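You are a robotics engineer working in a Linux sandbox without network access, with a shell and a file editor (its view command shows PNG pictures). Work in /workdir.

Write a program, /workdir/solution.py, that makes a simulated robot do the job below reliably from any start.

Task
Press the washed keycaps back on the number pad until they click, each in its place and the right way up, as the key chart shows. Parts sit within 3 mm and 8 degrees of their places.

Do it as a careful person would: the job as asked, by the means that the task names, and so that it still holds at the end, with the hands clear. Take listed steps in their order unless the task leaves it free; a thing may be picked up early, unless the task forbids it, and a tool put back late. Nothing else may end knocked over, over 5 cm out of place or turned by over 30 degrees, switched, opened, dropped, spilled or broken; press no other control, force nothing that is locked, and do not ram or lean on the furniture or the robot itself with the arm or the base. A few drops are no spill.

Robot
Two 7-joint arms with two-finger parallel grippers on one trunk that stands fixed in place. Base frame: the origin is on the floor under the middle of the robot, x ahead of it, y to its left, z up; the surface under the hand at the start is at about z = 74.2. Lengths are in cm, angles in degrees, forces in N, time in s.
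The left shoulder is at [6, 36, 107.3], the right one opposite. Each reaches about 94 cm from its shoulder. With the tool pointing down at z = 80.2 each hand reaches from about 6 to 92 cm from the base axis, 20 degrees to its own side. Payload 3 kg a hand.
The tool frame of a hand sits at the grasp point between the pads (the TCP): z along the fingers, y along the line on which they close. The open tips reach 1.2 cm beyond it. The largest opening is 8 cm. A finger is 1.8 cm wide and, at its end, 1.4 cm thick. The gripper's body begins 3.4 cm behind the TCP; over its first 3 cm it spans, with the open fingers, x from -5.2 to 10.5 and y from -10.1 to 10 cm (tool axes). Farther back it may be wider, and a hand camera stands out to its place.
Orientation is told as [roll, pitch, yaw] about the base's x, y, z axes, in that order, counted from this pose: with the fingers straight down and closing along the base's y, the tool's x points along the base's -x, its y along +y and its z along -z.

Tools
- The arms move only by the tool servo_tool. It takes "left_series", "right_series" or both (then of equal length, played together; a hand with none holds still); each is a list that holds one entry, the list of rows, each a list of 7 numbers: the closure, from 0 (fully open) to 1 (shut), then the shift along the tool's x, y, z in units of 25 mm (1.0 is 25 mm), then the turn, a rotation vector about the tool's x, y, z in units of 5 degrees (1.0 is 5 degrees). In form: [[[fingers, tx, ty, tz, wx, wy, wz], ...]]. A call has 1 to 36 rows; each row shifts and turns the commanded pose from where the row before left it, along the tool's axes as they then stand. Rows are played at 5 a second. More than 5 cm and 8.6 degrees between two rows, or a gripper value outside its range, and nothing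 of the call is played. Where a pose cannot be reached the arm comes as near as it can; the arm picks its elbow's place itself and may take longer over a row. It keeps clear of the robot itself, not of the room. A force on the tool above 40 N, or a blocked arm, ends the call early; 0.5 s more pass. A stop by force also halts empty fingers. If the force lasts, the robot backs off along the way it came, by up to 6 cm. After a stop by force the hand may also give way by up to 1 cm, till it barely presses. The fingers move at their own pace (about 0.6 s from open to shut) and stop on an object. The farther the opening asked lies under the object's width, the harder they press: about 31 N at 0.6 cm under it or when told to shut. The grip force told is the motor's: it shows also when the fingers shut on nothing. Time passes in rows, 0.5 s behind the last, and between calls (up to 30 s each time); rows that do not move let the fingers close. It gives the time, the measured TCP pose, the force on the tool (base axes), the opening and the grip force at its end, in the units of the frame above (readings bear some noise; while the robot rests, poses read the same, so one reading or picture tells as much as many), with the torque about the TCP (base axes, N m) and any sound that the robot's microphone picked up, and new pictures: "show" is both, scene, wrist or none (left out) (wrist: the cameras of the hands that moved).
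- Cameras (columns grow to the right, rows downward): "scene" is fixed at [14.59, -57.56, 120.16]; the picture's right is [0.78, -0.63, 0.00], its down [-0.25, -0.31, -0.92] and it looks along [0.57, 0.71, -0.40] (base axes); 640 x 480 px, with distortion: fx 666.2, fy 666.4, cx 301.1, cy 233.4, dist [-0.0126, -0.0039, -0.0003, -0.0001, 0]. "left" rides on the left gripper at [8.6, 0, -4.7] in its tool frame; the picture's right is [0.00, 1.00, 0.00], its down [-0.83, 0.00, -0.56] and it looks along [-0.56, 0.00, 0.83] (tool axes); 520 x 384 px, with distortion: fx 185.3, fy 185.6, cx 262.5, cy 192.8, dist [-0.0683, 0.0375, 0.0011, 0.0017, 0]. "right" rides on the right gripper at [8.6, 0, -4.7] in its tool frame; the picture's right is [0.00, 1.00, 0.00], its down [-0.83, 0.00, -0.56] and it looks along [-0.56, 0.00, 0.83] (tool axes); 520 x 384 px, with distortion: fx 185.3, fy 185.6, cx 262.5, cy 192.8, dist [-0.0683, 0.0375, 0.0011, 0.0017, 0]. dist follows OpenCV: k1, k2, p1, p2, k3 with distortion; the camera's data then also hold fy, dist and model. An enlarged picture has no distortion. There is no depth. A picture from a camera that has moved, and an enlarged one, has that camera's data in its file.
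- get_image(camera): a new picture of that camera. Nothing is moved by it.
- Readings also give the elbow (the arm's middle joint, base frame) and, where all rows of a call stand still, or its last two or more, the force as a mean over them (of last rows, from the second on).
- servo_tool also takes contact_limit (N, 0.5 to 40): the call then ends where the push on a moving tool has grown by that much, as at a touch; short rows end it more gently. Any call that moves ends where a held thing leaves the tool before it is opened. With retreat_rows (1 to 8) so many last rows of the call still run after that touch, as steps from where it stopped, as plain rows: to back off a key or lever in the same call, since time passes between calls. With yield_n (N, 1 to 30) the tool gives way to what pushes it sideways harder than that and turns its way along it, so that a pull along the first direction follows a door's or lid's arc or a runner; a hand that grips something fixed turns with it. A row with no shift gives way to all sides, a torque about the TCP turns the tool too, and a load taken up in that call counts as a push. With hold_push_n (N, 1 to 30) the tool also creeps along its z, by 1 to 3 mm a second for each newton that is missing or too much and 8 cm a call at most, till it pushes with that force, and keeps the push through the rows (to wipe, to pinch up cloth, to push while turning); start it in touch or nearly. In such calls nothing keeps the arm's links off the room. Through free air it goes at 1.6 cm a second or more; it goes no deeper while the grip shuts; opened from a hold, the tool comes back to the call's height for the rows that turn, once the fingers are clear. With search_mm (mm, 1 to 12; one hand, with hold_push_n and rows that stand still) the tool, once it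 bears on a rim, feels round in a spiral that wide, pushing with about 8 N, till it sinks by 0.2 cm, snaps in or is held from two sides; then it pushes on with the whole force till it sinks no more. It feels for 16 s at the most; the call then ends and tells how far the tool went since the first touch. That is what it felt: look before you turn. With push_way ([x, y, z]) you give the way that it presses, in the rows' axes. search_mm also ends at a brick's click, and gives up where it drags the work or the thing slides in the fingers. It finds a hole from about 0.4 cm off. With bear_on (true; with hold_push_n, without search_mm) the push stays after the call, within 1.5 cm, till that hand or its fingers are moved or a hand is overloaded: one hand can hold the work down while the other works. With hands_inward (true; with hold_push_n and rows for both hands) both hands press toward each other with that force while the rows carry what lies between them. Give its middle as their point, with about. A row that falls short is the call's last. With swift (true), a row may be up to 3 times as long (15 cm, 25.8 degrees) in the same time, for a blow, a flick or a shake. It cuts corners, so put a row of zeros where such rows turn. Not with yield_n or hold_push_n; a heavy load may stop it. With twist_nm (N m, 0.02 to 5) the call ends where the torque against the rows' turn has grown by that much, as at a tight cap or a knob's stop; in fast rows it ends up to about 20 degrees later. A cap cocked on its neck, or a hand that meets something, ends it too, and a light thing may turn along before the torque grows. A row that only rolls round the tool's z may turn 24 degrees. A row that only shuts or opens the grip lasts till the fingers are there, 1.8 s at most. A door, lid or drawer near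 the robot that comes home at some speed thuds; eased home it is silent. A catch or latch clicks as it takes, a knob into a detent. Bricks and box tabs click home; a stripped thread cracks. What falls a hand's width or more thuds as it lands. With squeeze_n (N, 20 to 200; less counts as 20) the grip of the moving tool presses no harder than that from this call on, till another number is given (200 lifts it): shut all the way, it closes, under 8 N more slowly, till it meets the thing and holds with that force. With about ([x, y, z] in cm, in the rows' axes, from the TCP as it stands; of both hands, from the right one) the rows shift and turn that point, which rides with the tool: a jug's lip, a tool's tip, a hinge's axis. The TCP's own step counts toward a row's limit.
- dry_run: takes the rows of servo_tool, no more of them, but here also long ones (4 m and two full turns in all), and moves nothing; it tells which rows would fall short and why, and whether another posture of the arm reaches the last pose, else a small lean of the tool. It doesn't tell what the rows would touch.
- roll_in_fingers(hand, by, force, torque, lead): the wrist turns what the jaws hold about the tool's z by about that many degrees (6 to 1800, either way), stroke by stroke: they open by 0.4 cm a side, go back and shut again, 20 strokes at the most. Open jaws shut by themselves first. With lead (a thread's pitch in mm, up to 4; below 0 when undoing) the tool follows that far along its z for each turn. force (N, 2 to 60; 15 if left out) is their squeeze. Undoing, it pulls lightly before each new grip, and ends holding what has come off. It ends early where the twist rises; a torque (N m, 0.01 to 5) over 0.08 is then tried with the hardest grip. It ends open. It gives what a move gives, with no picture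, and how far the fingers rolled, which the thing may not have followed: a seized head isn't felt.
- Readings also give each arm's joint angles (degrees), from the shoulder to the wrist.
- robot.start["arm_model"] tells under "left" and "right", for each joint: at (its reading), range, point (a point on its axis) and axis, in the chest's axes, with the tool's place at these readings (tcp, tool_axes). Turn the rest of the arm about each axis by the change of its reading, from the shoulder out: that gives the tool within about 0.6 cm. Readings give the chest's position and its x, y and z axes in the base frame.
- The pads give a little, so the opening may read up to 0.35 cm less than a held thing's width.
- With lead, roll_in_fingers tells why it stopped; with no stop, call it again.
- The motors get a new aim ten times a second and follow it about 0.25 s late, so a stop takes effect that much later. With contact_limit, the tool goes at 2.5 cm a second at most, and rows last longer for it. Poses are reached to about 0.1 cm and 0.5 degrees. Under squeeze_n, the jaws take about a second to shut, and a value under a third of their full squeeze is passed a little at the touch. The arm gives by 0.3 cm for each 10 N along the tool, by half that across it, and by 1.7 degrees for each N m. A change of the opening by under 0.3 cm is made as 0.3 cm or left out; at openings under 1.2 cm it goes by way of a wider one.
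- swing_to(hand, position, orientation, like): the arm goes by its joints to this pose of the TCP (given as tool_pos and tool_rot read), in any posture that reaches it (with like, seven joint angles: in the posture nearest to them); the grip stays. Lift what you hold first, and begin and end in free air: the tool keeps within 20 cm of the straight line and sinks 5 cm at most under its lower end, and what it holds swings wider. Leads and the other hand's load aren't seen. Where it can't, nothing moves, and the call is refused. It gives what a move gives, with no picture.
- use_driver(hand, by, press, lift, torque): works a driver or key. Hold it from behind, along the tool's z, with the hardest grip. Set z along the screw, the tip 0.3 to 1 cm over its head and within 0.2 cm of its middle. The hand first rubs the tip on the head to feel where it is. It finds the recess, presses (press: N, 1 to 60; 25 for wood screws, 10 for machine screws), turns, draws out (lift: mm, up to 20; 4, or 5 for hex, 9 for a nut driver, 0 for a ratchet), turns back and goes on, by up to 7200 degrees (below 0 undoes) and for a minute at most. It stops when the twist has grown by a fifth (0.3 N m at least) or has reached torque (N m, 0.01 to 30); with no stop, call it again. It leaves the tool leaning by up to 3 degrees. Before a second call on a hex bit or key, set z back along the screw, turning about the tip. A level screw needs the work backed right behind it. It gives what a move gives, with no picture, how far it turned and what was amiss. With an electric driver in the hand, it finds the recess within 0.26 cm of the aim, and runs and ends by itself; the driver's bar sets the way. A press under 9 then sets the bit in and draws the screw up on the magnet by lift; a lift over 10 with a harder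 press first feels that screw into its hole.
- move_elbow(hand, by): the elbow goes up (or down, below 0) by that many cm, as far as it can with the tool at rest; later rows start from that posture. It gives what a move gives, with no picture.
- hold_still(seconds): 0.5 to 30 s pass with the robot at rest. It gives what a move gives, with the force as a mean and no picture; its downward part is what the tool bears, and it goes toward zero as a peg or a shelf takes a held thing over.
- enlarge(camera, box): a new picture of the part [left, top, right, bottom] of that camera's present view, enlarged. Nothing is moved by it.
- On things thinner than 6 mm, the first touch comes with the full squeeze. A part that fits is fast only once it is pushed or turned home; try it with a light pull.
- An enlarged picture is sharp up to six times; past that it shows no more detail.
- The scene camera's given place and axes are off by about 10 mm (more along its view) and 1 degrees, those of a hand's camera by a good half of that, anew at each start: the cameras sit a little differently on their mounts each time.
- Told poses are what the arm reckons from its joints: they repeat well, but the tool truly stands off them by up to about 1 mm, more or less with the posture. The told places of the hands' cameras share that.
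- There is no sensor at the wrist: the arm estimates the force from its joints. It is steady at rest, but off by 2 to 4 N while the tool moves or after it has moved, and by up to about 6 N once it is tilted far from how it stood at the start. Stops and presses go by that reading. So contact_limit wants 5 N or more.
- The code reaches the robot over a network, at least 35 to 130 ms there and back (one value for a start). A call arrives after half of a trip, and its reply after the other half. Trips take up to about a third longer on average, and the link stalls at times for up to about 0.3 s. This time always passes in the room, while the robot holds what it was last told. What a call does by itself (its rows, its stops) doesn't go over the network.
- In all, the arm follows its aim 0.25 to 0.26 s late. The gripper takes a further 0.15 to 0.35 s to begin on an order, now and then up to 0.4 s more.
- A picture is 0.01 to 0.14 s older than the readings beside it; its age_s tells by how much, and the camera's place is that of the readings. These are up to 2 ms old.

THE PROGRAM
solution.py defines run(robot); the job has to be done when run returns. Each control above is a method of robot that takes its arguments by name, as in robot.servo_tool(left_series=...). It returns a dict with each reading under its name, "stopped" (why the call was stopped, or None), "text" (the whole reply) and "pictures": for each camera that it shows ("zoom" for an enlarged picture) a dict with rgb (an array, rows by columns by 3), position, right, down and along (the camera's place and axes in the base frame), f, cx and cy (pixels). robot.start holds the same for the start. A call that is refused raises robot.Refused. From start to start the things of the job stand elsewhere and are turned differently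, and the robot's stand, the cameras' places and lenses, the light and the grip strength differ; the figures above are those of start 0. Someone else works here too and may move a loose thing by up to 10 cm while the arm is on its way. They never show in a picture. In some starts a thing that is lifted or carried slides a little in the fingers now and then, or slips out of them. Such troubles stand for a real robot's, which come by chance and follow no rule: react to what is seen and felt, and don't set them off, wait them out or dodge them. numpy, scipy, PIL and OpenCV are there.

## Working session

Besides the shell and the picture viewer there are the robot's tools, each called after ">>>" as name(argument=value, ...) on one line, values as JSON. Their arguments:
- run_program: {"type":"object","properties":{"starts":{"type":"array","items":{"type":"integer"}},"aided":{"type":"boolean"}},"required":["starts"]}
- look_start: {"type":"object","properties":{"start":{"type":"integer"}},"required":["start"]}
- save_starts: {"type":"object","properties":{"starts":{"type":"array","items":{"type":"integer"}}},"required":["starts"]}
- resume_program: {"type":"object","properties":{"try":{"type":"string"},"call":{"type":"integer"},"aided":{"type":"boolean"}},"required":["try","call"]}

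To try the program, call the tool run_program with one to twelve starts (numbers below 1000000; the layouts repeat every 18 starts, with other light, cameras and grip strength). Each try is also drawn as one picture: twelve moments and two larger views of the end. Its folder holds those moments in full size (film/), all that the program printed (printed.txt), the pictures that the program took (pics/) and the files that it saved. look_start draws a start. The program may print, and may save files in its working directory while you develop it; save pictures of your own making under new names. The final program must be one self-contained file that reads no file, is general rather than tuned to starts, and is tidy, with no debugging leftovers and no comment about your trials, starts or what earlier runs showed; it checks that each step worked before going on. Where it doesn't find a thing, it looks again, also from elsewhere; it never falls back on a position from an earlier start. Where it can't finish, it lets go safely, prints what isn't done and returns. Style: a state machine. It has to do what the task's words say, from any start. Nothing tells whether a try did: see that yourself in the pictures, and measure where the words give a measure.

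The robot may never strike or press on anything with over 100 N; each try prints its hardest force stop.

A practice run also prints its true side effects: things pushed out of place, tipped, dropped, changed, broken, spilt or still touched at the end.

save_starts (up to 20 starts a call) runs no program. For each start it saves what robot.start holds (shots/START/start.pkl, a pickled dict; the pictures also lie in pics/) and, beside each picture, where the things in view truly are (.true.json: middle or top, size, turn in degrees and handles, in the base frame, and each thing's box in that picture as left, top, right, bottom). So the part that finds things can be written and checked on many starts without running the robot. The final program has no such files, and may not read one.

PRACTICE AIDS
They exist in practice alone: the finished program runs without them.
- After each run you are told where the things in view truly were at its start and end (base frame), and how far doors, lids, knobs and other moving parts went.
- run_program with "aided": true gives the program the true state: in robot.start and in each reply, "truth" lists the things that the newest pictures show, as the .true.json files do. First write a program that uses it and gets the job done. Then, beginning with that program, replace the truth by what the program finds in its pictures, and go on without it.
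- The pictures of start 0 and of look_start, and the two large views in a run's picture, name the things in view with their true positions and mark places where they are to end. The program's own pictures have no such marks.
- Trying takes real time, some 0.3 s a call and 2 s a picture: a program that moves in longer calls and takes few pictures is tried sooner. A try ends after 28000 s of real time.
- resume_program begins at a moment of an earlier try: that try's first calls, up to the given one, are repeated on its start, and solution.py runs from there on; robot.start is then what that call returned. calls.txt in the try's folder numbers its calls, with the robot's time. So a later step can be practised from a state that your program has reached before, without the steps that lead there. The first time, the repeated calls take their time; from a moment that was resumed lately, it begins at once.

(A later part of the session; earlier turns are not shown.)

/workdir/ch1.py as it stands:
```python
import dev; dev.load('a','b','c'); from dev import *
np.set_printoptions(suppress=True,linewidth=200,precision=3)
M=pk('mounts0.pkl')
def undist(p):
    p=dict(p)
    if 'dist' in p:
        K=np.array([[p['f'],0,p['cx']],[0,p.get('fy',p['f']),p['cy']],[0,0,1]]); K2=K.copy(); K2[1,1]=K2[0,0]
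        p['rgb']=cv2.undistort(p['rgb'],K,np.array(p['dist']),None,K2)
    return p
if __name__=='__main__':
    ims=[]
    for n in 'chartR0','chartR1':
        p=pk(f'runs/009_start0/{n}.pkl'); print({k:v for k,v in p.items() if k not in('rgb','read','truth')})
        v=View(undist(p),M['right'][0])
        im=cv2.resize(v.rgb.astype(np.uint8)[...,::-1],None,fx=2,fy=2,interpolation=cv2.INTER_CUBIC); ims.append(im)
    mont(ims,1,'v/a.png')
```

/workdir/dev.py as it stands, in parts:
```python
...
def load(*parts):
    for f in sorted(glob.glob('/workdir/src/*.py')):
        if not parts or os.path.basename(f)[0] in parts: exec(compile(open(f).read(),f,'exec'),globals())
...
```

```bash
cd /workdir && cat src/d_caps.py src/d_find.py src/f_arm.py; head -c 900 src/a_legends.py; echo; tail -c 600 src/a_legends.py
```

```text
# ---------------------------------------------------------------- the caps

def legend_image(key, dots):
    """A legend with so many dots to the cm, and the place of each dot on the cap."""
    bits = np.unpackbits(np.frombuffer(zlib.decompress(base64.b64decode(LEGEND_BITS)), np.uint8))
    bitmap = bits.reshape(len(CHART), 220, 136)[list(CHART).index(key)].astype(np.float32)
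    bitmap = (bitmap if CAP_HALF[key][0] > 1 else bitmap[46:-46])[:, 4:-4]
    image = cv2.resize(bitmap, None, fx=dots / 100, fy=dots / 100, interpolation=cv2.INTER_AREA)
    return image, plane_grid(image.shape, dots, LEGEND_HEIGHT)


def plane_grid(shape, dots, height):
    """Points of a level plane in rows that run to the right, the first row foremost."""
    x, y = np.meshgrid(*(((count - 1) / 2 - np.arange(count)) / dots for count in shape), indexing="ij")
    return np.dstack([x, y, np.full(x.shape, height)])


LEGEND_DOTS, COARSE_DOTS = 50, 25
LEGENDS = {key: legend_image(key, LEGEND_DOTS) for key in CHART}
COARSE_LEGENDS = {key: cv2.GaussianBlur(legend_image(key, COARSE_DOTS)[0], (0, 0), 1.0) for key in CHART}


def legend_term(view, seen, reach, key, shift=(0, 0, 0)):
    """How a cap's legend lies against its print in the picture; match is their correlation."""
    legend, points = LEGENDS[key]
    points = points + shift
    pixels = view.pixels(seen, points)
    shown = view.shows(pixels)
    if shown.mean() < 0.5:
        return no_term(view)
    blur = max(reach * LEGEND_DOTS / 2.5, 0.8)
    legend = cv2.GaussianBlur(legend, (0, 0), np.hypot(blur, LEGEND_DOTS / view.scale(seen)))
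    image = cv2.GaussianBlur(sample(view.grey, pixels), (0, 0), blur)
    near = shown & (ndimage.maximum_filter(legend, 9) > 0.1)
    if near.sum() < 50 or image[near].std() < 0.5:
        return no_term(view)
    match = float(np.corrcoef(image[near], legend[near])[0, 1])
    image = (image - image[near].mean()) / image[near].std() * legend[near].std() + legend[near].mean()
    slope = np.stack(np.gradient(legend), axis=2)
    used = near & (np.linalg.norm(slope, axis=2) > 0.06 / blur)
    used[1::2], used[:, 1::2] = False, False
    stretch = np.stack(np.gradient(pixels, axis=(0, 1)), axis=2)[used]
    slope = np.linalg.solve(stretch, slope[used][..., None])[..., 0]
    found = pixels[used] - slope * ((image - legend)[used] / (slope ** 2).sum(axis=1))[:, None]
    return Term(view, points[used], slope / LEGEND_NOISE, found, int(used.sum()), match)


def outline_term(view, seen, reach, vertices):
    """The outline of a convex body."""
    pixels = view.pixels(seen, vertices)
    hull = cv2.convexHull(pixels.astype(np.float32), returnPoints=False)[:, 0]
    points, normals = [], []
    for first, second in zip(hull, np.roll(hull, -1)):
        along = pixels[second] - pixels[first]
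        length = np.linalg.norm(along)
        count = int(round(length / view.scale(seen) / 0.05))
        for share in (np.arange(count) + 0.5) / max(count, 1):
            points.append(vertices[first] + share * (vertices[second] - vertices[first]))
            normals.append([along[1] / length, -along[0] / length])
    return edge_term(view, seen, np.reshape(points, (-1, 3)), np.reshape(normals, (-1, 2)), view.tone, reach, 4.0)


def fit_cap(view, key, guess, spread, reaches=(0.15, 0.1, 0.06, 0.04, 0.03, 0.03)):
    """A cap's frame from its legend and outline, and how well the legend matches."""
    def features(view, seen, reach):
        return [legend_term(view, seen, reach, key), outline_term(view, seen, reach, CAP_SHAPE[key])]

    place = refine(guess, spread, [view], features, reaches)
    return place, legend_term(view, view.seen(place), 0.03, key).match


def legend_guesses(view, keys, around, radius, turns):
    """Where each legend fits best near this frame, in its plane: (correlation, key, frame), best first."""
    size = int(2 * (radius + 1.2) * COARSE_DOTS)
    grid = plane_grid((size, size), COARSE_DOTS, LEGEND_HEIGHT)
    smooth = cv2.GaussianBlur(view.grey, (0, 0), max(0.4 * view.scale(view.seen(around)) / COARSE_DOTS, 0.1))
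    kernel = cv2.getStructuringElement(cv2.MORPH_ELLIPSE, (9, 9))
    best = {}
    for turn in turns:
        turned = around @ level([0, 0, 0], turn)
        pixels = view.pixels(view.seen(turned), grid)
        print_only = cv2.morphologyEx(sample(smooth, pixels), cv2.MORPH_TOPHAT, kernel) * view.shows(pixels)
        print_only = cv2.GaussianBlur(print_only, (0, 0), 0.9)
        for key in keys:
            legend = COARSE_LEGENDS[key]
            scores = cv2.matchTemplate(print_only, legend, cv2.TM_CCOEFF_NORMED)
            scores *= cv2.matchTemplate(print_only, legend, cv2.TM_CCORR) > 4 * legend.sum()
            _, score, _, (column, row) = cv2.minMaxLoc(scores)
            if key not in best or score > best[key][0]:
                shift = ((size - np.array(legend.shape)) / 2 - [row, column]) / COARSE_DOTS
                best[key] = (score, key, turned @ frame([*shift, 0]))
    return sorted(best.values(), key=lambda guess: -guess[0])


def read_cap(view, keys, around, radius, spread, turns=range(0, 360, 8)):
    """Which of these caps lies near this frame, legend up: (key, frame), or (None, None)."""
    fits = [(*fit_cap(view, key, guess, spread), key)
            for score, key, guess in legend_guesses(view, keys, around, radius, turns)[:3] if score > 0.45]
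    place, match, key = max(fits, key=lambda fit: fit[1], default=(None, 0, None))
    return (key, place) if match > LEAST_MATCH else (None, None)


def fit_pad(view, guess, spread, seated, empty, reaches=(0.1, 0.06, 0.04, 0.03)):
    """The pad's frame from the legends of the seated caps and the bare sliders, and the points met."""
    low_view = copy.copy(view)
    low_view.hidden = view.hidden.copy()
    for key in set(CHART) - set(empty):
        low_view.hide(apply(guess, CAP_SHAPE[key] + SLOT[key]))

    def features(view, seen, reach):
        legends = [legend_term(view, seen, reach, key, SLOT[key] + [0, 0, SEAT]) for key in seated]
        return [slider_edges(low_view, seen, reach, empty), *(term for term in legends if term.match > 0.6)]

    pad = refine(guess, spread, [view], features, reaches)
    return pad, sum(term.met(view.seen(pad)) for term in features(view, view.seen(pad), 0.03))


def grip_frame(turn, pitch, height=GRIP_HEIGHT):
    """The tool in a cap's axes, with the fingers' lowest corner this high over the rim."""
    lean = np.radians(pitch)
    return tool_frame([0, 0, height + TIP * np.cos(lean) + FINGER_HALF * abs(np.sin(lean)), 0, pitch, turn])


# ---------------------------------------------------------------- finding things on the table

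MAP_STEP = 0.25
MAP = np.stack(np.meshgrid(np.arange(30, 112, MAP_STEP), np.arange(-62, 66, MAP_STEP), indexing="ij"), axis=2)


def map_of(view, image, height):
    """A picture laid onto a level plane, and where it shows that plane."""
    pixels = view.project(np.dstack([MAP, np.full(MAP.shape[:2], height)]))
    return sample(image, pixels), view.shows(pixels)


def spot_pad(view):
    """Where most of the sliders' red is: (how much, its place)."""
    red, green, blue = view.rgb.transpose(2, 0, 1)
    redness = np.clip((red - green - 2 * np.abs(green - blue)) / (red + 20), 0, 1)
    plan, shown = map_of(view, redness, TABLE + SLIDER_HEIGHT)
    amount = cv2.GaussianBlur(plan * shown, (0, 0), 2.5 / MAP_STEP)
    best = np.unravel_index(amount.argmax(), amount.shape)
    return float(amount[best]), np.r_[MAP[best], TABLE + SLIDER_HEIGHT]


def board_pattern():
    """Points on the chart's board in the axes of its stand, with their lightness and orange."""
    up, left = (each.ravel() for each in np.meshgrid(np.arange(0.4, 25, 0.94), np.arange(-14.1, 14.2, 0.94)))
    middle = np.c_[up - BOARD_GRID_MIDDLE, left] * PITCH / BOARD_PITCH
    looks = np.tile([1.0, 0.0], (len(up), 1))
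    looks[(np.abs(middle) < [2.6 * PITCH, 2.12 * PITCH]).all(axis=1), 0] = 0.5
    for key in CHART:
        looks[(np.abs(middle - SLOT[key][:2]) < CAP_HALF[key] - 0.03).all(axis=1)] = (
            (0.5, 1.0) if key == "enter" else (0.0, 0.0))
    lean = np.radians(BOARD_LEAN)
    return np.c_[up * np.sin(lean), left, up * np.cos(lean) + 0.2], looks


def find_chart(views, pad):
    """The stand's frame (its origin under the middle of the board's lower edge) and the match."""
    points, looks = board_pattern()
    images = []
    for view in views:
        light = np.log(cv2.GaussianBlur(view.rgb, (0, 0), 1.2) + 12)
        images.append(np.dstack([light.mean(axis=2), 0.7 * np.clip(light[..., 0] - light[..., 2] - 0.4, 0, 2)]))

    def matches(places, yaw, every):
        total = 0
        for view, image in zip(views, images):
            pixels = view.project(places[:, None] + points[::every] @ euler(0, 0, yaw).T)
            total = total + correlation(sample(image, pixels), looks[::every], view.shows(pixels), 0.5)
        return total / len(views)

    place, yaw = np.r_[pad[:2, 3] + [22, 0], TABLE], 0.0
    for reach, step, turn, turn_step, every in ((24, 2, 48, 8, 7), (3, 0.75, 9, 3, 2), (0.8, 0.2, 3, 1, 1)):
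        shifts = np.arange(-reach, reach + step / 2, step)
        places = place + np.array(list(itertools.product(shifts, shifts, [0])))
        yaws = yaw + np.arange(-turn, turn + 1, turn_step)
        scores = np.array([matches(places, each, every) for each in yaws])
        best = np.unravel_index(scores.argmax(), scores.shape)
        place, yaw = places[best[1]], yaws[best[0]]
    return level(place, yaw), float(scores[best])


def correlation(values, pattern, shown, least_shown):
    """Of each row of values (rows, points, channels) with the pattern, over the points shown."""
    weight = shown[..., None].astype(np.float32)
    count = np.maximum(weight.sum(axis=1, keepdims=True), 1)
    values, pattern = ((each - (each * weight).sum(axis=1, keepdims=True) / count) * weight
                       for each in (values, pattern))
    norm = np.sqrt((values ** 2).sum(axis=(1, 2)) * (pattern ** 2).sum(axis=(1, 2))) + 1e-6
    return (values * pattern).sum(axis=(1, 2)) / norm * np.minimum(shown.mean(axis=1) / least_shown, 1)


# ---------------------------------------------------------------- the arms

def shell(box, spacing=2.6):
    """Points on the faces of a box."""
    axes = [np.linspace(low, high, int(np.ceil((high - low) / spacing)) + 1) for low, high in box]
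    points = np.array(list(itertools.product(*axes)))
    return points[np.isclose(points[..., None], np.array(box)).any(axis=(1, 2))]


def finger_shape(side, opening):
    """A finger's corners in the tool's axes; side is 1 or -1."""
    sections = ((TIP, FINGER_HALF, 0.0, FINGER_THICK), (-1.0, 1.0, 0.0, 1.6), (-3.4, 1.2, 1.0, 2.8))
    return np.array([[edge * half, side * (opening / 2 + y), z]
                     for z, half, inner, outer in sections for edge in (-1, 1) for y in (inner, outer)])


HAND_BODY = np.vstack([shell(box) for box in HAND_BOXES])


class Arm:
    """One arm with its hand and camera. Moves are reckoned from the measured pose."""

    def __init__(self, robot, side):
        self.robot, self.side = robot, side
        self.outward = 1 if side == "left" else -1
        self.readings = robot.start
        model = robot.start["arm_model"][side]
        self.shoulder = np.add(robot.start["chest position"], model["point"][0])
        self.wrist_range = np.sort(np.multiply(model["range"][6], self.outward))
        self.lens = robot.start["pictures"][side]
        self.camera = inverse(self.tool) @ camera_frame(self.lens)
        self.mount = np.eye(4)
        self.closure = 0.0
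        self.last_yaw = 0.0

    @property
    def tool(self):
        return tool_frame(np.r_[self.readings[self.side + "_tool_pos"], self.readings[self.side + "_tool_rot"]])

    @property
    def pose(self):
        return tool_pose(self.tool, self.last_yaw)

    @property
    def opening(self):
        return self.readings[self.side + "_opening"]

    @property
    def force(self):
        return np.array(self.readings[self.side + "_ft_force"])

    def spare_reach(self, pose):
        """The cm left before the arm is stretched; below zero also where the wrist can't turn so far."""
        tool = tool_frame(pose)
        axis = tool[:3, 2]
        inward = self.shoulder - (tool[:3, 3] - WRIST_TO_TCP * axis)
        across = inward - (inward @ axis) * axis
        stretch = np.hypot(np.linalg.norm(across) - WRIST_OFFSET, inward @ axis)
        nominal = pose[5] - heading(pose[:3] - self.shoulder)
        turn = nominal + wrap(np.degrees(np.arctan2(across @ tool[:3, 1], across @ tool[:3, 0])) - nominal)
        low, high = self.wrist_range
        return min(ARM_LENGTH - stretch, (turn - low - 4) / 3, (high - 4 - turn) / 3)

    def pose_for(self, tool):
        """The pose of a tool frame, with the yaw inside the wrist's range if it can be."""
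        return tool_pose(tool, self.wrist_range.mean() + heading(tool[:3, 3] - self.shoulder))

    def move(self, *poses, opening=None, step=4.0, rest=0, **options):
        """Go through these poses, then stand for some rows; returns why it stopped, or None."""
        if opening is not None:
            self.closure = float(np.clip(1 - opening / FULL_OPENING, 0, 1))
        track = [self.pose]
        for pose in poses:
            track += steps_between(track[-1], pose, step, min(8.0, 4.0 * step))
        track += track[-1:] * rest
        frames = [tool_frame(pose) for pose in track]
        rows = [[self.closure, *(difference(*pair) / ROW_UNITS).tolist()] for pair in zip(frames, frames[1:])]
        for first in range(0, len(rows), MOST_ROWS):
            self.readings = self.robot.servo_tool(**{self.side + "_series": [rows[first:first + MOST_ROWS]]},
                                                  **options)
            self.last_yaw = track[min(first + MOST_ROWS, len(rows))][5]
            if self.readings["stopped"]:
                return self.readings["stopped"]
        return None

    def look(self, points=None):
        """An enlarged picture of these points (of all in view, if none), with the fingers ruled out."""
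        size = np.array(self.lens["rgb"].shape[1::-1])
        low, high = np.zeros(2), size - 1
        if points is not None:
            pixels = View(self.lens, self.tool @ self.camera, self.mount).project(points)
            middle = (pixels.min(axis=0) + pixels.max(axis=0)) / 2
            half = (size - 1) / 2 * np.clip((np.ptp(pixels, axis=0) / size).max(), 1 / MOST_ZOOM, 1)
            middle = np.clip(middle, half, size - 1 - half)
            low, high = middle - half, middle + half
        box = [int(round(edge)) for edge in (*low, *high)]
        picture = self.robot.enlarge(camera=self.side, box=box)["pictures"]["zoom"]
        view = View(picture, self.tool @ self.camera, self.mount)
        for side in (-1, 1):
            view.hide(apply(self.tool, finger_shape(side, self.opening)))
        return view

    def viewpoint(self, target, distance, angle, pitch, yaw):
        """The pose that has the target this far from the camera and this many degrees off the tool's z."""
        sight = distance * np.array([-np.sin(np.radians(angle)), 0, np.cos(np.radians(angle))])
        offset = euler(0, pitch, yaw) @ FINGERS_DOWN @ (self.camera[:3, 3] + sight)
        return np.r_[target - offset, 0, pitch, yaw]


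def steps_between(first, second, step, turn):
    change = np.asarray(second, float) - first
    count = int(np.ceil(max(np.linalg.norm(change[:3]) / step, np.abs(change[3:]).sum() / turn, 1)))
    return [first + change * (k + 1) / count for k in range(count)]


def raised(pose, by):
    return pose + np.array([0, 0, by, 0, 0, 0])


class Room:
    """The table, the pad and the chart's stand, and ways between them."""

    def __init__(self):
        self.table = TABLE
        self.pad = None
        self.stand = None

    def clearance(self, pose):
        """The least gap between the hand's body and the things around."""
        points = apply(tool_frame(pose), HAND_BODY)
        gaps = [points[:, 2].min() - self.table - CAP_HEIGHT]
        if self.pad is not None:
            box = np.array(PAD_BOX)
            gaps.append((np.abs(apply(inverse(self.pad), points) - box.mean(axis=1))
                         - np.ptp(box, axis=1) / 2).max(axis=1).min())
        if self.stand is not None:
            gaps.append(self.off_stand(np.vstack([points, pose[:3]])).min())
        return min(gaps)

    def off_stand(self, points):
        ahead, left, up = apply(inverse(self.stand), points).T
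        lean = np.radians(BOARD_LEAN)
        (_, _, _), (depth, half, height) = np.min(STAND, axis=0), np.max(STAND, axis=0)
        return np.max([up * np.sin(lean) - ahead * np.cos(lean), np.abs(left) - half,
                       ahead - depth, up - height], axis=0)

    def allows(self, arm, *poses):
        return all(arm.spare_reach(pose) > SPARE_REACH and self.clearance(pose) > SPARE_GAP for pose in poses)

    def route(self, arm, start, goal):
        """Waypoints that pass over the caps and the pad and keep off the stand, or None."""
        cruise = self.table + CRUISE_HEIGHT
        ends = [raised(pose, max(cruise - pose[2], 0)) for pose in (start, goal)]
        for pull, lift in ((0, 0), (5, 1), (10, 3), (16, 3), (24, 6)):
            inner = [raised(pose, lift) - np.r_[pull * direction(heading(pose[:3] - arm.shoulder)), 0, 0, 0]
                     for pose in ends]
            way = [ends[0], *(inner if pull else []), ends[1]]
            track = [pose for pair in zip(way, way[1:]) for pose in steps_between(*pair, 2.0, 8.0)]
            reach = min(SPARE_REACH, arm.spare_reach(ends[0])) - 0.3
            gap = min(SPARE_GAP, self.clearance(ends[0])) - 0.1
            if all(arm.spare_reach(pose) > reach and self.clearance(pose) > gap for pose in track):
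                way = [start, *way, goal]
                return [pose for before, pose in zip(way, way[1:]) if not np.allclose(before, pose)]
        return None

# The legends in the order of CHART: a bitmap of 220 by 136 dots for each, 100 dots to the cm.
LEGEND_BITS = """
eNrt3bGS3DaaAGBg4Vtc4DIudHAl7CNcqEA1eJV7BIcOppqcmmBCvcHOowjaCRT6DdaYUqBQUDk4uAwBB5BNEv8PqtktT0uaMf6yy/KnniYJgB
z8JAgQ0qJFixYPFoFQCyASBoDGHoNm6Ec0/oTZBLsC/5H/JLTsB3DMSi30TtnOFGB2nYv5Z+lHP0IXP0aXwYcJIoK38c0I3R6u4rUfQM3A9nA9
Agl0BFnBHQLxdgv4b1vA/sAQE8gCKAayBkaV0CXoIAgXS1BWRAQ8vi9BJvhlBuKJsCy+NLsJ9s2oxWeEMKvA7dcDaXJtFhA94TE1TalHYDH9dT
TCqD3wGImKNkE/QmpRvYout+Y9WKW7ay9M2INM3xbTeXLvJ0gNOdAg3k6gdP60F+/cBL24Tz8u3tsFPmSIpgAPgX8CLAaHv8OhrXzwCO4D2NNQ
HNwEMYMbjtbkox3LI0Y/l8dQYhk+xr577/ZlmoBPRSj3kEtd5kLO9ZMh14vI9ZKriuULnrLpv4RrbtqJ1aJFixYtWjy54BH3Gs8BMpwBlP8S0L
kzQLQPD7QG8/DAon544LF/eBA1PEBDPkfLVl+kZXfnaNnRPZKG/LhTe30IeCovBBFCTqLxJww6e1Chc4vqmhuBgXlxV9yM4yblpW9sCSlzvavA
cQiv3ZJlpj/t1mDZ+wG03wbZg63o3TYoAo5Fqwou4OFruQMFlCCAMk3gQakLLQBoDKmiioLm+QaJ5iUYwtFd1BYtWrRo0eIJBcUdePYAQM8ALx
I8B33vBKC
Zz5ybQGVJ2sA55swDcAWAQDNkAXoEVbL8fPkPIx7KHvFxDnzahJogD3E2bneAeQZcL2Y21P3yH0sqB9/9EWyayRYsWLVq0aNHimw
6Gl5VQ9QCwamGWIwb5Gvidp476PXIYMFyJJM8qCsATNC7YwUeLfBjk25eHgkb9imHU70kg8ajfh4BxKLE9CH0NvMGJsFXICM5S2Z/R6MTwEFQf
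aNorjd8RdL4EesQjzu1nnv7gqb49C291Qamm5a0Wh6peca+fd9NHuqQMQ8dBuD0PMF0uTMKtkpYUNZUgv0zqC+jyy6QBfCI/aYcgLID7KIwqQS
d4VkIfhSEAunI6uhGKBjJAOYfZHjwECnes70gFxYxzI1AMRG3A8h7sHqTBn4ixArzroExJV5Y6TYX1gnSmdV1atGjRokWLFi2e/J2aHnXZ8Zjf
Jw0tvt0Qc8tkv4zJ95LhjKlLCUM7BqAxGAwWglUOguGexL4E5lk0JdCUq1oAQURXAgniLQKpPYIeQZ6ECEFAEP8s0KD+ReCxpKQSHi0Cng8Elh
g8llSmGIz4DYKGBZTyVFiEqW5pWcjjDZ++nRAtWnyN+H9AIhjA
"""
```

```bash
cd /workdir && cat mk.sh exp_common.py e2.py dev.py vw.py
```

```text
# usage: mk.sh experiment.py  -> solution.py
cat src/[a-f]_*.py exp_common.py $1 > solution.py && python3 -c "import ast;ast.parse(open('solution.py').read())"


import pickle
np.set_printoptions(suppress=True,linewidth=200,precision=3)
class Tap:
    """Development wrapper that keeps each enlarged picture."""
    def __init__(s,robot): s.r=robot; s.start=robot.start; s.Refused=robot.Refused; s.n=0; s.tag=''; s.last=robot.start; s.truth={}; s.upd(robot.start); s.extra={}
    def upd(s,r):
        for t in r.get('truth') or []: s.truth[t['name'].split()[0]]=t
    def __getattr__(s,name):
        def call(**k):
            r=getattr(s.r,name)(**k); s.upd(r)
            if name=='enlarge':
                d=dict(r['pictures']['zoom']); d.update(hand=k['camera'],truth=r.get('truth'),read={a:b for a,b in s.last.items() if a not in('pictures','truth','arm_model')},**s.extra)
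                pickle.dump(d,open(f'{s.n:03d}_{s.tag}.pkl','wb')); s.n+=1
            elif 'clock' in r and 'left_tool_pos' in r: s.last=r
            return r
        return call
def go(room,arm,goal,**k):
    way=room.route(arm,arm.pose,goal)
    if way is None: print('no route',arm.pose,goal); return False
    st=arm.move(*way,rest=2,**k)
    e=difference(tool_frame(goal),arm.tool)
    if st or np.abs(e[:3]).max()>.2 or np.abs(e[3:]).max()>1: print('   off',arm.side,goal,e,st,round(arm.spare_reach(goal),1),arm.readings[arm.side+'_joint angles'])
    return True
def park(arm): return np.array([56,48*arm.outward,98,0,0,0.])
def box_around(c,h): return np.asarray(c)+corners([(-h,h),(-h,h),(-.6,.6)])
def setup(R):
    room=Room(); A=[Arm(R,'left'),Arm(R,'right')]
    for a in A: a.move(park(a))
    a=A[1]; go(room,a,np.array([50,-5,97,0,-25,0.])); R.tag='wide'; w=a.look(); amt,p=spot_pad(w); print(amt,p)
    v=a.look(box_around(p,7)); n,pad=match_grid(v,p[2],np.arange(-45,46,3)); print(n,pad[:3,3],heading(pad[:,0]))
    room.pad=level(pad[:3,3],heading(pad[:,0])); room.stand,q=find_chart([w],room.pad); print('chart',room.stand[:3,3],heading(room.stand[:,0]),q)
    go(room,a,park(a))
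    for a in sorted(A,key=lambda a:apart(a.shoulder,p)):
        V=[];S=[]; az=heading(p-a.shoulder); R.tag='pad'
        for dist,ang,pitch,yaw in((16,34,0,0),(14,5,0,0),(15,25,0,75),(13,45,0,75),(14,20,20,0),(15,25,0,-75),(13,45,0,-75),(14,30,-20,0),(22,40,-25,0)):
            po=a.viewpoint(room.pad[:3,3],dist,ang,pitch,yaw+az/2)
            if not room.allows(a,po) or not go(room,a,po): continue
            v=a.look(apply(room.pad,corners([(-5.5,5.5),(-4.5,4.5),(0,0)]))); n,s=match_grid(v,p[2],heading(room.pad[:,0])+np.arange(-6,7,3))
            print(n,end=' ')
            if n>=8: V.append(v); S.append(s)
        if len(V)>=2:
            a.mount,pad,q=fit_mount(V,S); print(a.side,difference(np.eye(4),a.mount),pad[:3,3],heading(pad[:,0]),q); a.pad=pad
            if len(V)>=5: room.pad=pad; room.table=pad[2,3]-SLIDER_HEIGHT
        go(room,a,np.array([50,5*a.outward,97,0,-25,0.])); R.tag='wide'; R.extra={'mount':a.mount}; w=a.look(); R.extra={}
        room.stand,q=find_chart([w],room.pad); print('chart',room.stand[:3,3],heading(room.stand[:,0]),q)
        go(room,a,park(a))
    pickle.dump({a.side:(a.mount,a.pad) for a in A},open('mounts.pkl','wb'))
    return room,A
def settle(a,goal,tol=.025,n=5):
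    for i in range(n):
        e=goal-a.pose
        if np.abs(e[:3]).max()<tol and np.abs(e[3:]).max()<.35: break
        a.move(goal,rest=1,step=1)
    return i
def pick(R,room,a,key,cap,turn,pitch=0,height=GRIP_HEIGHT,look=True):
    G=grip_frame(turn,pitch,height); po=a.pose_for(cap@G); w=2*CAP_HALF[key][1 if turn%180==0 else 0]
    if not room.allows(a,po): print('not allowed',key,po); return None
    if look:
        go(room,a,raised(po,4.8),opening=w+.7); R.tag='pre_'+key; R.extra={'mount':a.mount,'camera':a.camera}
        v=a.look(box_around(cap[:3,3]+[0,0,.6],2.3)); k,cap=read_cap(v,[key],cap,1,[.3,.3,.3,3,3,5],range(-16,17,8))
        if k is None: print('not seen',key); return None
    po=a.pose_for(cap@G)
    a.move(raised(po,1.5),rest=0,opening=w+.7); st=a.move(po,step=.7,rest=1,contact_limit=8); settle(a,po,.05,2)
    a.move(opening=0,rest=4); T0=a.tool; pred=inverse(T0)@cap; op=a.opening
    st2=a.move(raised(a.pose,3),step=1,rest=2)
    R.tag='held_'+key; R.extra={'mount':a.mount,'camera':a.camera,'pred':pred}
    v=a.look(apply(a.tool@pred,CAP_SHAPE[key]*1.25)); p,m=fit_cap(v,key,a.tool@pred,[.2,.2,.2,2,2,2]); held=inverse(a.tool)@p
    print(f'pick {key} open {op} st {st} {st2} match {m:.2f} held-pred',difference(inverse(G),held).round(3)[:3],(inverse(held)[:3,3]*0+held[:3,3]-pred[:3,3]).round(3),difference(inverse(G),held)[3:].round(2))
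    return held if m>.85 else None
def place(R,room,a,key,held,slot,height,off,seated=(FITTED,)):
    empty=[k for k in CHART if k not in seated]
    tgt=lambda pad,h: a.pose_for(pad@frame(SLOT[slot]+[*off,h])@inverse(held))
    go(room,a,tgt(a.pad,3)); R.tag='hover_'+key; R.extra={'mount':a.mount,'camera':a.camera,'held':held,'pad':a.pad}
    box=lambda pad: apply(pad,np.clip(SLOT[slot]+corners([(-4,4),(-4,4),(0,1.2)]),[-4.7,-3.8,0],[4.7,3.8,2]))
    v=a.look(box(a.pad)); v.hide(apply(a.tool@held,CAP_SHAPE[key])); pad,n=fit_pad(v,a.pad,[.1,.1,.1,.1,.1,.2],seated,empty); d0=difference(a.pad,pad)
    a.move(tgt(pad,height),step=1,rest=1); it=settle(a,tgt(pad,height),.015,5)
    R.tag='low_'+key; R.extra['pad']=pad; v=a.look(box(pad)); p,m=fit_cap(v,key,a.tool@held,[.02,.02,.02,.3,.3,.3],(.04,.03,.03))
    v.hide(apply(a.tool@held,CAP_SHAPE[key])); pad2,n2=fit_pad(v,pad,[.03,.03,.03,.02,.02,.05],seated,empty,(.05,.04,.03))
    rel=lambda pd,c: difference(pd@frame(SLOT[slot]),c)
    print(f'  hover {n} {d0} it {it} low {n2} {difference(pad,pad2)[:3]} heldlow {difference(a.tool@held,p)[:3]}')
    e1,e2=rel(pad,a.tool@held),rel(pad2,a.tool@held)
    a.move(opening=2*CAP_HALF[key][1]+.7,rest=4); a.move(raised(a.pose,4),step=1,rest=2)
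    R.tag='after_'+key; seat=pad2@frame(SLOT[slot]); v=a.look(box_around(seat[:3,3]+[0,0,.6],2.6))
    k,c=read_cap(v,[key],seat,1.5,[.5,.5,.5,15,15,10],range(-24,25,8))
    print(f'  DROP h {height} off {off} told {e1[:3]} seen {e2} ->',None if c is None else rel(pad2,c).round(2))
    return c
def run(robot):
    R=Tap(robot); room,A=setup(R); a=A[0]
    trials=[(h,o) for o in((0,0),(.04,0),(-.04,0),(0,.04),(0,-.04),(.07,0),(-.07,0),(0,.07),(0,-.07),(.1,0),(0,.1),(-.1,0),(0,-.1)) for h in(.5,.95)]
    for key in('star','slash','eight','two','five','minus','four'):
        t=R.truth[key]; cap=level(np.array(t['centre'])-[0,0,.6],t['yaw']-90); turn=min((0,90,180,270),key=lambda q:abs(wrap(t['yaw']-90+q)))
        slot={'star':'five','slash':'one','eight':'three','two':'nine','five':'point','minus':'seven','four':'star'}[key]; look=True
        while trials:
            held=pick(R,room,a,key,cap,turn,look=look)
            if held is None: a.move(opening=4,rest=3); break
            if look:
                q=level([0,0,0],-turn)
            h,o=trials.pop(0)
            global SLOTQ
            cap=place_q(R,room,a,key,held,slot,h,o,turn); look=False
            if cap is None or tilt_of(cap)>25: break
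    go(room,a,park(a))
def place_q(R,room,a,key,held,slot,height,off,turn):
    # the cap is turned by a multiple of 90 degrees so that the hand stays at yaw 0
    Q=level([0,0,0],-turn); seated=(FITTED,); empty=[k for k in CHART if k not in seated]
    tgt=lambda pad,h: a.pose_for(pad@frame(SLOT[slot]+[*off,h])@Q@inverse(held))
    go(room,a,tgt(a.pad,3)); R.tag='hover_'+key; R.extra={'mount':a.mount,'camera':a.camera,'held':held,'pad':a.pad,'slot':slot}
    box=lambda pad: apply(pad,np.clip(SLOT[slot]+corners([(-4,4),(-4,4),(0,1.2)]),[-4.7,-3.8,0],[4.7,3.8,2]))
    v=a.look(box(a.pad)); v.hide(apply(a.tool@held,CAP_SHAPE[key])); pad,n=fit_pad(v,a.pad,[.1,.1,.1,.1,.1,.2],seated,empty); d0=difference(a.pad,pad)
    a.move(tgt(pad,height),step=1,rest=1); log=[(a.pose-tgt(pad,height))[:3].round(2).tolist()]
    for it in range(5):
        e=a.pose-tgt(pad,height)
        if np.abs(e[:2]).max()<.016 and abs(e[2])<.05: break
        a.move(tgt(pad,height),rest=1); log.append((a.pose-tgt(pad,height))[:3].round(2).tolist())
    R.tag='low_'+key; R.extra['pad']=pad; v=a.look(box(pad)); p,m=fit_cap(v,key,a.tool@held,[.02,.02,.02,.3,.3,.3],(.04,.03,.03))
    v.hide(apply(a.tool@held,CAP_SHAPE[key])); pad2,n2=fit_pad(v,pad,[.03,.03,.03,.02,.02,.05],seated,empty,(.05,.04,.03))
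    rel=lambda pd,c: difference(pd@frame(SLOT[slot]),c@inverse(Q))
    print(f'  hover {n} {d0} low {n2} {difference(pad,pad2)[:3]} heldlow {difference(a.tool@held,p)[:3]}'); print('  ',log)
    e1,e2=rel(pad,a.tool@held),rel(pad2,a.tool@held)
    a.move(opening=2.5,rest=4); a.move(raised(a.pose,4),step=1,rest=2)
    R.tag='after_'+key; seat=pad2@frame(SLOT[slot])@Q; v=a.look(box_around(seat[:3,3]+[0,0,.6],2.6))
    k,c=read_cap(v,[key],seat,1.5,[.5,.5,.5,15,15,10],range(-24,25,8))
    print(f'  DROP h {height} off {off} told {e1[:3]} seen {e2.round(2)} ->',None if c is None else rel(pad2,c).round(2))
    return c
import glob,pickle,os,sys
def load(*parts):
    for f in sorted(glob.glob('/workdir/src/*.py')):
        if not parts or os.path.basename(f)[0] in parts: exec(compile(open(f).read(),f,'exec'),globals())
from mont import mont
def pk(f): return pickle.load(open(f,'rb'))
import dev,glob,sys; dev.load('a','b','c','d','f'); from dev import *
np.set_printoptions(suppress=True,linewidth=200,precision=3)
def tool_of(p): r=p['read']; h=p['hand']; return tool_frame(np.r_[r[h+'_tool_pos'],r[h+'_tool_rot']])
def view_of(f):
    p=pk(f); T=tool_of(p); v=View(p,T@p['camera'] if 'camera' in p else camera_frame(p),p.get('mount',np.eye(4)))
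    for s in(-1,1): v.hide(apply(T,finger_shape(s,p['read'][p['hand']+'_opening'])))
    return p,T,v
def pic(v,gain=1.3):
    im=np.clip((v.tone-40)*gain,0,255).astype(np.uint8)[...,::-1].copy()
    cv2.drawContours(im,cv2.findContours(v.hidden,cv2.RETR_LIST,cv2.CHAIN_APPROX_NONE)[0],-1,(0,255,255),1); return im
def dots(im,px,c=(0,255,0)):
    for q in px: cv2.circle(im,tuple(np.round(np.clip(q,-999,999)*8).astype(int)),7,c,-1,cv2.LINE_AA,3)
```

```bash
cd /workdir && cat e3.py | head -60; ls runs shots/0 shots/0/pics; cat lay1.py; python3 -c "
import pickle
t=pickle.load(open('truth.pkl','rb')); print(type(t)); 
k=list(t)[0] if isinstance(t,dict) else 0
print(t[k] if not isinstance(t[k],dict) else list(t[k].items())[:4])
l=pickle.load(open('lay.pkl','rb')); print(l)
" | cut -c1-3000
```

```text
def run(robot):
    a=Arm(robot,'left'); b=Arm(robot,'right'); b.move(park(b)); goal=np.array([68,4,84,0,0,0.]); rng=np.random.default_rng(0)
    def raw(d,n=1,rest=1):
        d=a.tool[:3,:3].T@np.asarray(d,float)/2.5/n
        a.readings=robot.servo_tool(left_series=[[[0,*d.tolist(),0,0,0]]*n+[[0]*7]*rest]); return (a.pose-goal)[:3]
    def rawseq(ds,rest=1):
        rows=[[0,*(a.tool[:3,:3].T@np.asarray(d,float)/2.5).tolist(),0,0,0] for d in ds]
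        a.readings=robot.servo_tool(left_series=[rows+[[0]*7]*rest]); return (a.pose-goal)[:3]
    def show(t,L): L=np.array(L); print(t,'rms',np.sqrt((L**2).mean(0)),'sd',L.std(0),[tuple(int(round(100*x)) for x in e) for e in L])
    a.move(goal,rest=0); L=[(a.pose-goal)[:3]]
    for i in range(5): L.append(raw([0,0,0],1,1))
    show('still',L)
    for t in range(2):
        rawseq([[0,0,1],[0,0,-1]],0); L=[(a.pose-goal)[:3]]
        for i in range(3): a.readings=robot.hold_still(seconds=1); L.append((a.pose-goal)[:3])
        show('hold',L)
    show('reroll fast',[rawseq([[0,0,1],[0,0,1],[0,0,-1],[0,0,-1]]) for i in range(12)])
    show('reroll slow',[rawseq([[0,0,1]]+[[0,0,-.1]]*10) for i in range(12)])
    show('reroll tiny',[rawseq([[0,0,.1],[0,0,-.1]]) for i in range(12)])
    show('reroll spiral',[rawseq(np.diff([[0,0,0]]+[[r*np.cos(k*1.57),r*np.sin(k*1.57),r*np.cos(k*2.4)] for k,r in enumerate(np.linspace(.2,0,16))],axis=0)) for i in range(10)])
    for gain in(.3,.5,.75):
        for t in range(3):
            e=rawseq([[0,0,1],[0,0,-1]]+[rng.normal(0,.04,3)]); L=[e]
            for i in range(7): e=raw(-gain*e); L.append(e)
            show(f'gain {gain}',L)
runs:
002_start1
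003_start0
004_start0
005_start0
006_start0
007_start0
008_start0
009_start0
010_start12
011_start12
012_start12

shots/0:
pics
start.pkl

shots/0/pics:
000_left.json
000_left.png
000_left.true.json
000_right.json
000_right.png
000_right.true.json
000_scene.json
000_scene.png
000_scene.true.json
import dev,time; dev.load('a','b','c','d'); from dev import *
from ch1 import undist
np.set_printoptions(suppress=True,linewidth=200,precision=2)
TR=pk('truth.pkl'); out={}; ims=[]
def finger(side,op):
    g=op/2
    return np.array([[x*w,side*(g+y),z] for x in(-1,1) for w,y,z in((.9,0,1.2),(.9,1.4,1.2),(1.0,0,-1),(1.0,1.6,-1),(1.3,1.5,-3.4),(1.3,3.5,-3.4))])
for L in range(18):
    s=pk(f'shots/{L}/start.pkl'); V=[]
    for h in 'left','right':
        v=View(undist(s['pictures'][h]),np.eye(4)); T=tool_frame(np.r_[s[h+'_tool_pos'],s[h+'_tool_rot']])
        for sd in(-1,1): v.hide(apply(T,finger(sd,8)),12)
        v.hidden[-30:]=1; v.hidden[v.rgb.sum(2)==0]=1; V.append(v)
    P=[spot_pad(v) for v in V]; p=max(P,key=lambda a:a[0])[1]; t=time.time()
    c,q=find_chart(V,level(p,0))
    caps=np.array([t_['centre'] for t_ in TR[L].values()]); loc=apply(inverse(c),caps)
    d=np.hypot(np.maximum(-loc[:,0],0),np.maximum(np.abs(loc[:,1])-15,0))
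    print(L,[(round(a,3),b[:2]) for a,b in P],'chart',c[:2,3],round(heading(c[:,0])),round(q,2),'pad in chart',apply(inverse(c),p)[:2],'near caps',[tuple(loc[i,:2].round(0)) for i in np.argsort(d)[:3]],round(time.time()-t,1))
    out[L]=dict(pad=p,chart=c)
    im=V[0].rgb.astype(np.uint8)[...,::-1].copy(); im[V[0].hidden>0]//=2
    q=V[0].project(apply(c,np.array(STAND))).astype(int)
    for a,b in((0,1),(0,2),(1,3),(0,4),(1,5),(4,5)): cv2.line(im,tuple(q[a]),tuple(q[b]),(0,255,0),1)
    ims.append(im[100:,40:480])
pickle.dump(out,open('lay.pkl','wb')); mont(ims,4,'v/a.png',list(range(18)))
<class 'dict'>
[('slash', {'name': 'slash keycap', 'centre': [75.7, 13.2, 74.8], 'size': [1.8, 1.8, 1.2], 'yaw': 42.0, 'tilt': 0, 'foot_top_z': [74.2, 75.4], 'box': [434, 208, 447, 219]}), ('star', {'name': 'star keycap', 'centre': [74.8, 22.4, 74.8], 'size': [1.8, 1.8, 1.2], 'yaw': 14.0, 'tilt': 0, 'foot_top_z': [74.2, 75.4], 'box': [475, 206, 493, 216]}), ('minus', {'name': 'minus keycap', 'centre': [66.6, 12.4, 74.8], 'size': [1.8, 1.8, 1.2], 'yaw': -158.0, 'tilt': 0, 'foot_top_z': [74.2, 75.4], 'box': [452, 175, 468, 187]}), ('seven', {'name': 'seven keycap', 'centre': [73.3, -10.2, 74.8], 'size': [1.8, 1.8, 1.2], 'yaw': -113.0, 'tilt': 0, 'foot_top_z': [74.2, 75.4], 'box': [343, 202, 354, 211]})]
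{0: {'pad': array([67.75,  3.25, 76.22]), 'chart': array([[ 0.94551858,  0.32556815,  0.        , 81.        ],
       [-0.32556815,  0.94551858, -0.        , -5.6       ],
       [-0.        ,  0.        ,  1.        , 74.2       ],
       [ 0.        ,  0.        ,  0.        ,  1.        ]])}, 1: {'pad': array([68.25,  2.5 , 76.22]), 'chart': array([[ 0.98480775, -0.17364818,  0.        , 84.45      ],
       [ 0.17364818,  0.98480775,  0.        ,  6.3       ],
       [ 0.        ,  0.        ,  1.        , 74.2       ],
       [ 0.        ,  0.        ,  0.        ,  1.        ]])}, 2: {'pad': array([67.5 , -3.  , 76.22]), 'chart': array([[ 9.97564050e-01,  6.97564737e-02,  0.00000000e+00,
         8.15000000e+01],
       [-6.97564737e-02,  9.97564050e-01, -0.00000000e+00,
         1.04500000e+01],
       [-0.00000000e+00,  0.00000000e+00,  1.00000000e+00,
         7.42000000e+01],
       [ 0.00000000e+00,  0.00000000e+00,  0.00000000e+00,
         1.00000000e+00]])}, 3: {'pad': array([68.5 ,  9.  , 76.22]), 'chart': array([[ 0.79863551, -0.60181502,  0.        , 72.5       ],
       [ 0.60181502,  0.79863551,  0.        , 24.35      ],
       [ 0.        ,  0.        ,  1.        , 74.2       ],
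       [ 0.        ,  0.        ,  0.        ,  1.        ]])}, 4: {'pad': array([78.5 , 13.75, 76.22]), 'chart': array([[ 0.97029573, -0.2419219 ,  0.        , 97.45      ],
       [ 0.2419219 ,  0.97029573,  0.        , 11.35      ],
       [ 0.        ,  0.        ,  1.        , 74.2       ],
       [ 0.        ,  0.        ,  0.        ,  1.        ]])}, 5: {'pad': array([73.25,  7.5 , 76.22]), 'chart': array([[ 9.96194698e-01,  8.71557427e-02,  0.00000000e+00,
         9.20500000e+01],
       [-8.71557427e-02,  9.96194698e-01, -0.00000000e+00,
        -9.00000000e-01],
       [-0.00000000e+00,  0.00000000e+00,  1.00000000e+00,
         7.42000000e+01],
       [ 0.00000000e+00,  0.00000000e+00,  0.00000000e+00,
         1.00000000e+00]])}, 6: {'pad': array([71.25,  7.25, 76.22]), 'chart': array([[ 0.88294759, -0.46947156,  0.        , 88.75      ],
       [ 0.46947156,  0.88294759,  0.        , -4.65      ],
       [ 0.        ,  0.        ,  1.        , 74.2       ],
       [ 0.        ,  0.        ,  0.        ,  1.        ]])}, 7: {'pad': array([69.5 , 13.  , 76.22]), 'chart': array([[ 0.99026807, -0.1391731 ,  0.        , 80.95      ],
       [ 0.1391731 ,  0.99026807,  0.        , 25.55      ],
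       [ 0.        ,  0.        ,  1.        , 74.2       ],
       [ 0.        ,  0.        ,  0.        ,  1.        ]])}, 8: {'pad': array([66.75,  2.  , 76.22]), 'chart': array([[ 0.96592583,  0.25881905,  0.        , 88.        ],
       [-0.25881905,  0.96592583, -0.        ,  8.        ],
       [-0.        ,  0.        ,  1.        , 74.2       ],
       [ 0.        ,  0.        ,  0.        ,  1.        ]])}, 9: {'pad': array([68.75, -1.75, 76.22]), 'chart': array([[ 0.9612617 ,  0.27563736,  0.        , 86.        ],
       [-0.27563736,  0.9612617 , -0.        , -1.        ],
       [-0.        ,  0.        ,  1.        , 74.2       ],
       [ 0.        ,  0.        ,  0.        ,  1.        ]])}, 10: {'pad': array([72.75,  7.  , 76.22]), 'chart': array([[ 0.95630476, -0.2923717 ,  0.        , 89.5       ],
       [ 0.2923717 ,  0.95630476,  0.        ,  6.65      ],
       [ 0.        ,  0.        ,  1.        , 74.2       ],
       [ 0.        ,  0.        ,  0.        ,  1.        ]])}, 11: {'pad': array([68.  , 13.  , 76.22]), 'chart': array([[ 9.96194698e-01, -8.71557427e-02,  0.00000000e+00,
         8.72500000e+01],
       [ 8.71557427e-02,  9.96194698e-01,  0.00000000e+00,
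         9.40000000e+00],
       [ 0.00000000e+00,  0.00000000e+00,  1.00000000e+00,
         7.42000000e+01],
       [ 0.00000000e+00,  0.00000000e+00,  0.00000000e+00,
         1.00000000e+00]])}, 12: {'pad': array([68.75,  3.25, 76.22]), 'chart': array([[ 0.97437006,  0.22495105,  0.        , 86.55      ],
       [-0.22495105,  0.97437006, -0.        , -1.6       ],
       [-0.        ,  0.        ,  1.        , 74.2       ],
       [ 0.        ,  0.        ,  0.        ,  1.        ]])}, 13: {'pad': array([68.25, -3.75, 76.22]), 'chart': array([[ 9.97564050e-01, -6.97564737e-02,  0.00000000e+00,
         7.57500000e+01],
       [ 6.97564737e-02,  9.97564050e-01,  0.00000000e+00,
         4.80000000e+00],
       [ 0.00000000e+00,  0.00000000e+00,  1.00000000e+00,
         7.42000000e+01],
       [ 0.00000000e+00,  0.00000000e+00,  0.00000000e+00,
         1.00000000e+00]])}, 14: {'pad': array([72.5 ,  9.  , 76.22]), 'chart': array([[ 9.99390827e-01, -3.48994967e-02,  0.00000000e+00,
         9.22000000e+01],
       [ 3.48994967e-02,  9.99390827e-01,  0.00000000e+00,
         1.55000000e+00],
       [ 0.00000000e+00,  0.00000000e+00,  1.00000000e+00,
         7.42000000e+01],
       [ 0.00000000e+00,  0.00000000e+00,  0.00000000e+00,
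         1.00000000e+00]])}, 15: {'pad': array([67.75, 12.25, 76.22]), 'chart': array([[ 9.97564050e-01,  6.97564737e-02,  0.00000000e+00,
         8.52000000e+01],
       [-6.97564737e-02,  9.97564050e-01, -0.00000000e+00,
         8.05000000e+00],
       [-0.00000000e+00,  0.00000000e+00,  1.00000000e+00,
         7.42000000e+01],
       [ 0.00000000e+00,  0.00000000e+00,  0.00000000e+00,
         1.00000000e+00]])}, 16: {'pad': array([67.  ,  4.  , 76.22]), 'chart': array([[ 9.98629535e-01, -5.23359562e-02,  0.00000000e+00,
         8.68000000e+01],
       [ 5.23359562e-02,  9.98629535e-01,  0.00000000e+00,
        -2.00000000e+00],
       [ 0.00000000e+00,  0.00000000e+00,  1.00000000e+00,
         7.42000000e+01],
       [ 0.00000000e+00,  0.00000000e+00,  0.00000000e+00,
         1.00000000e+00]])}, 17: {'pad': array([68.25,  2.5 , 76.22]), 'chart': array([[ 9.99847695e-01,  1.74524064e-02,  0.00000000e+00,
         8.44500000e+01],
       [-1.74524064e-02,  9.99847695e-01, -0.00000000e+00,
        -9.85000000e+00],
       [-0.00000000e+00,  0.00000000e+00,  1.00000000e+00,
         7.42000000e+01],
       [ 0.00000000e+00,  0.00000000e+00,  0.00000000e+00,
         1.00000000e+00]])}}
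```

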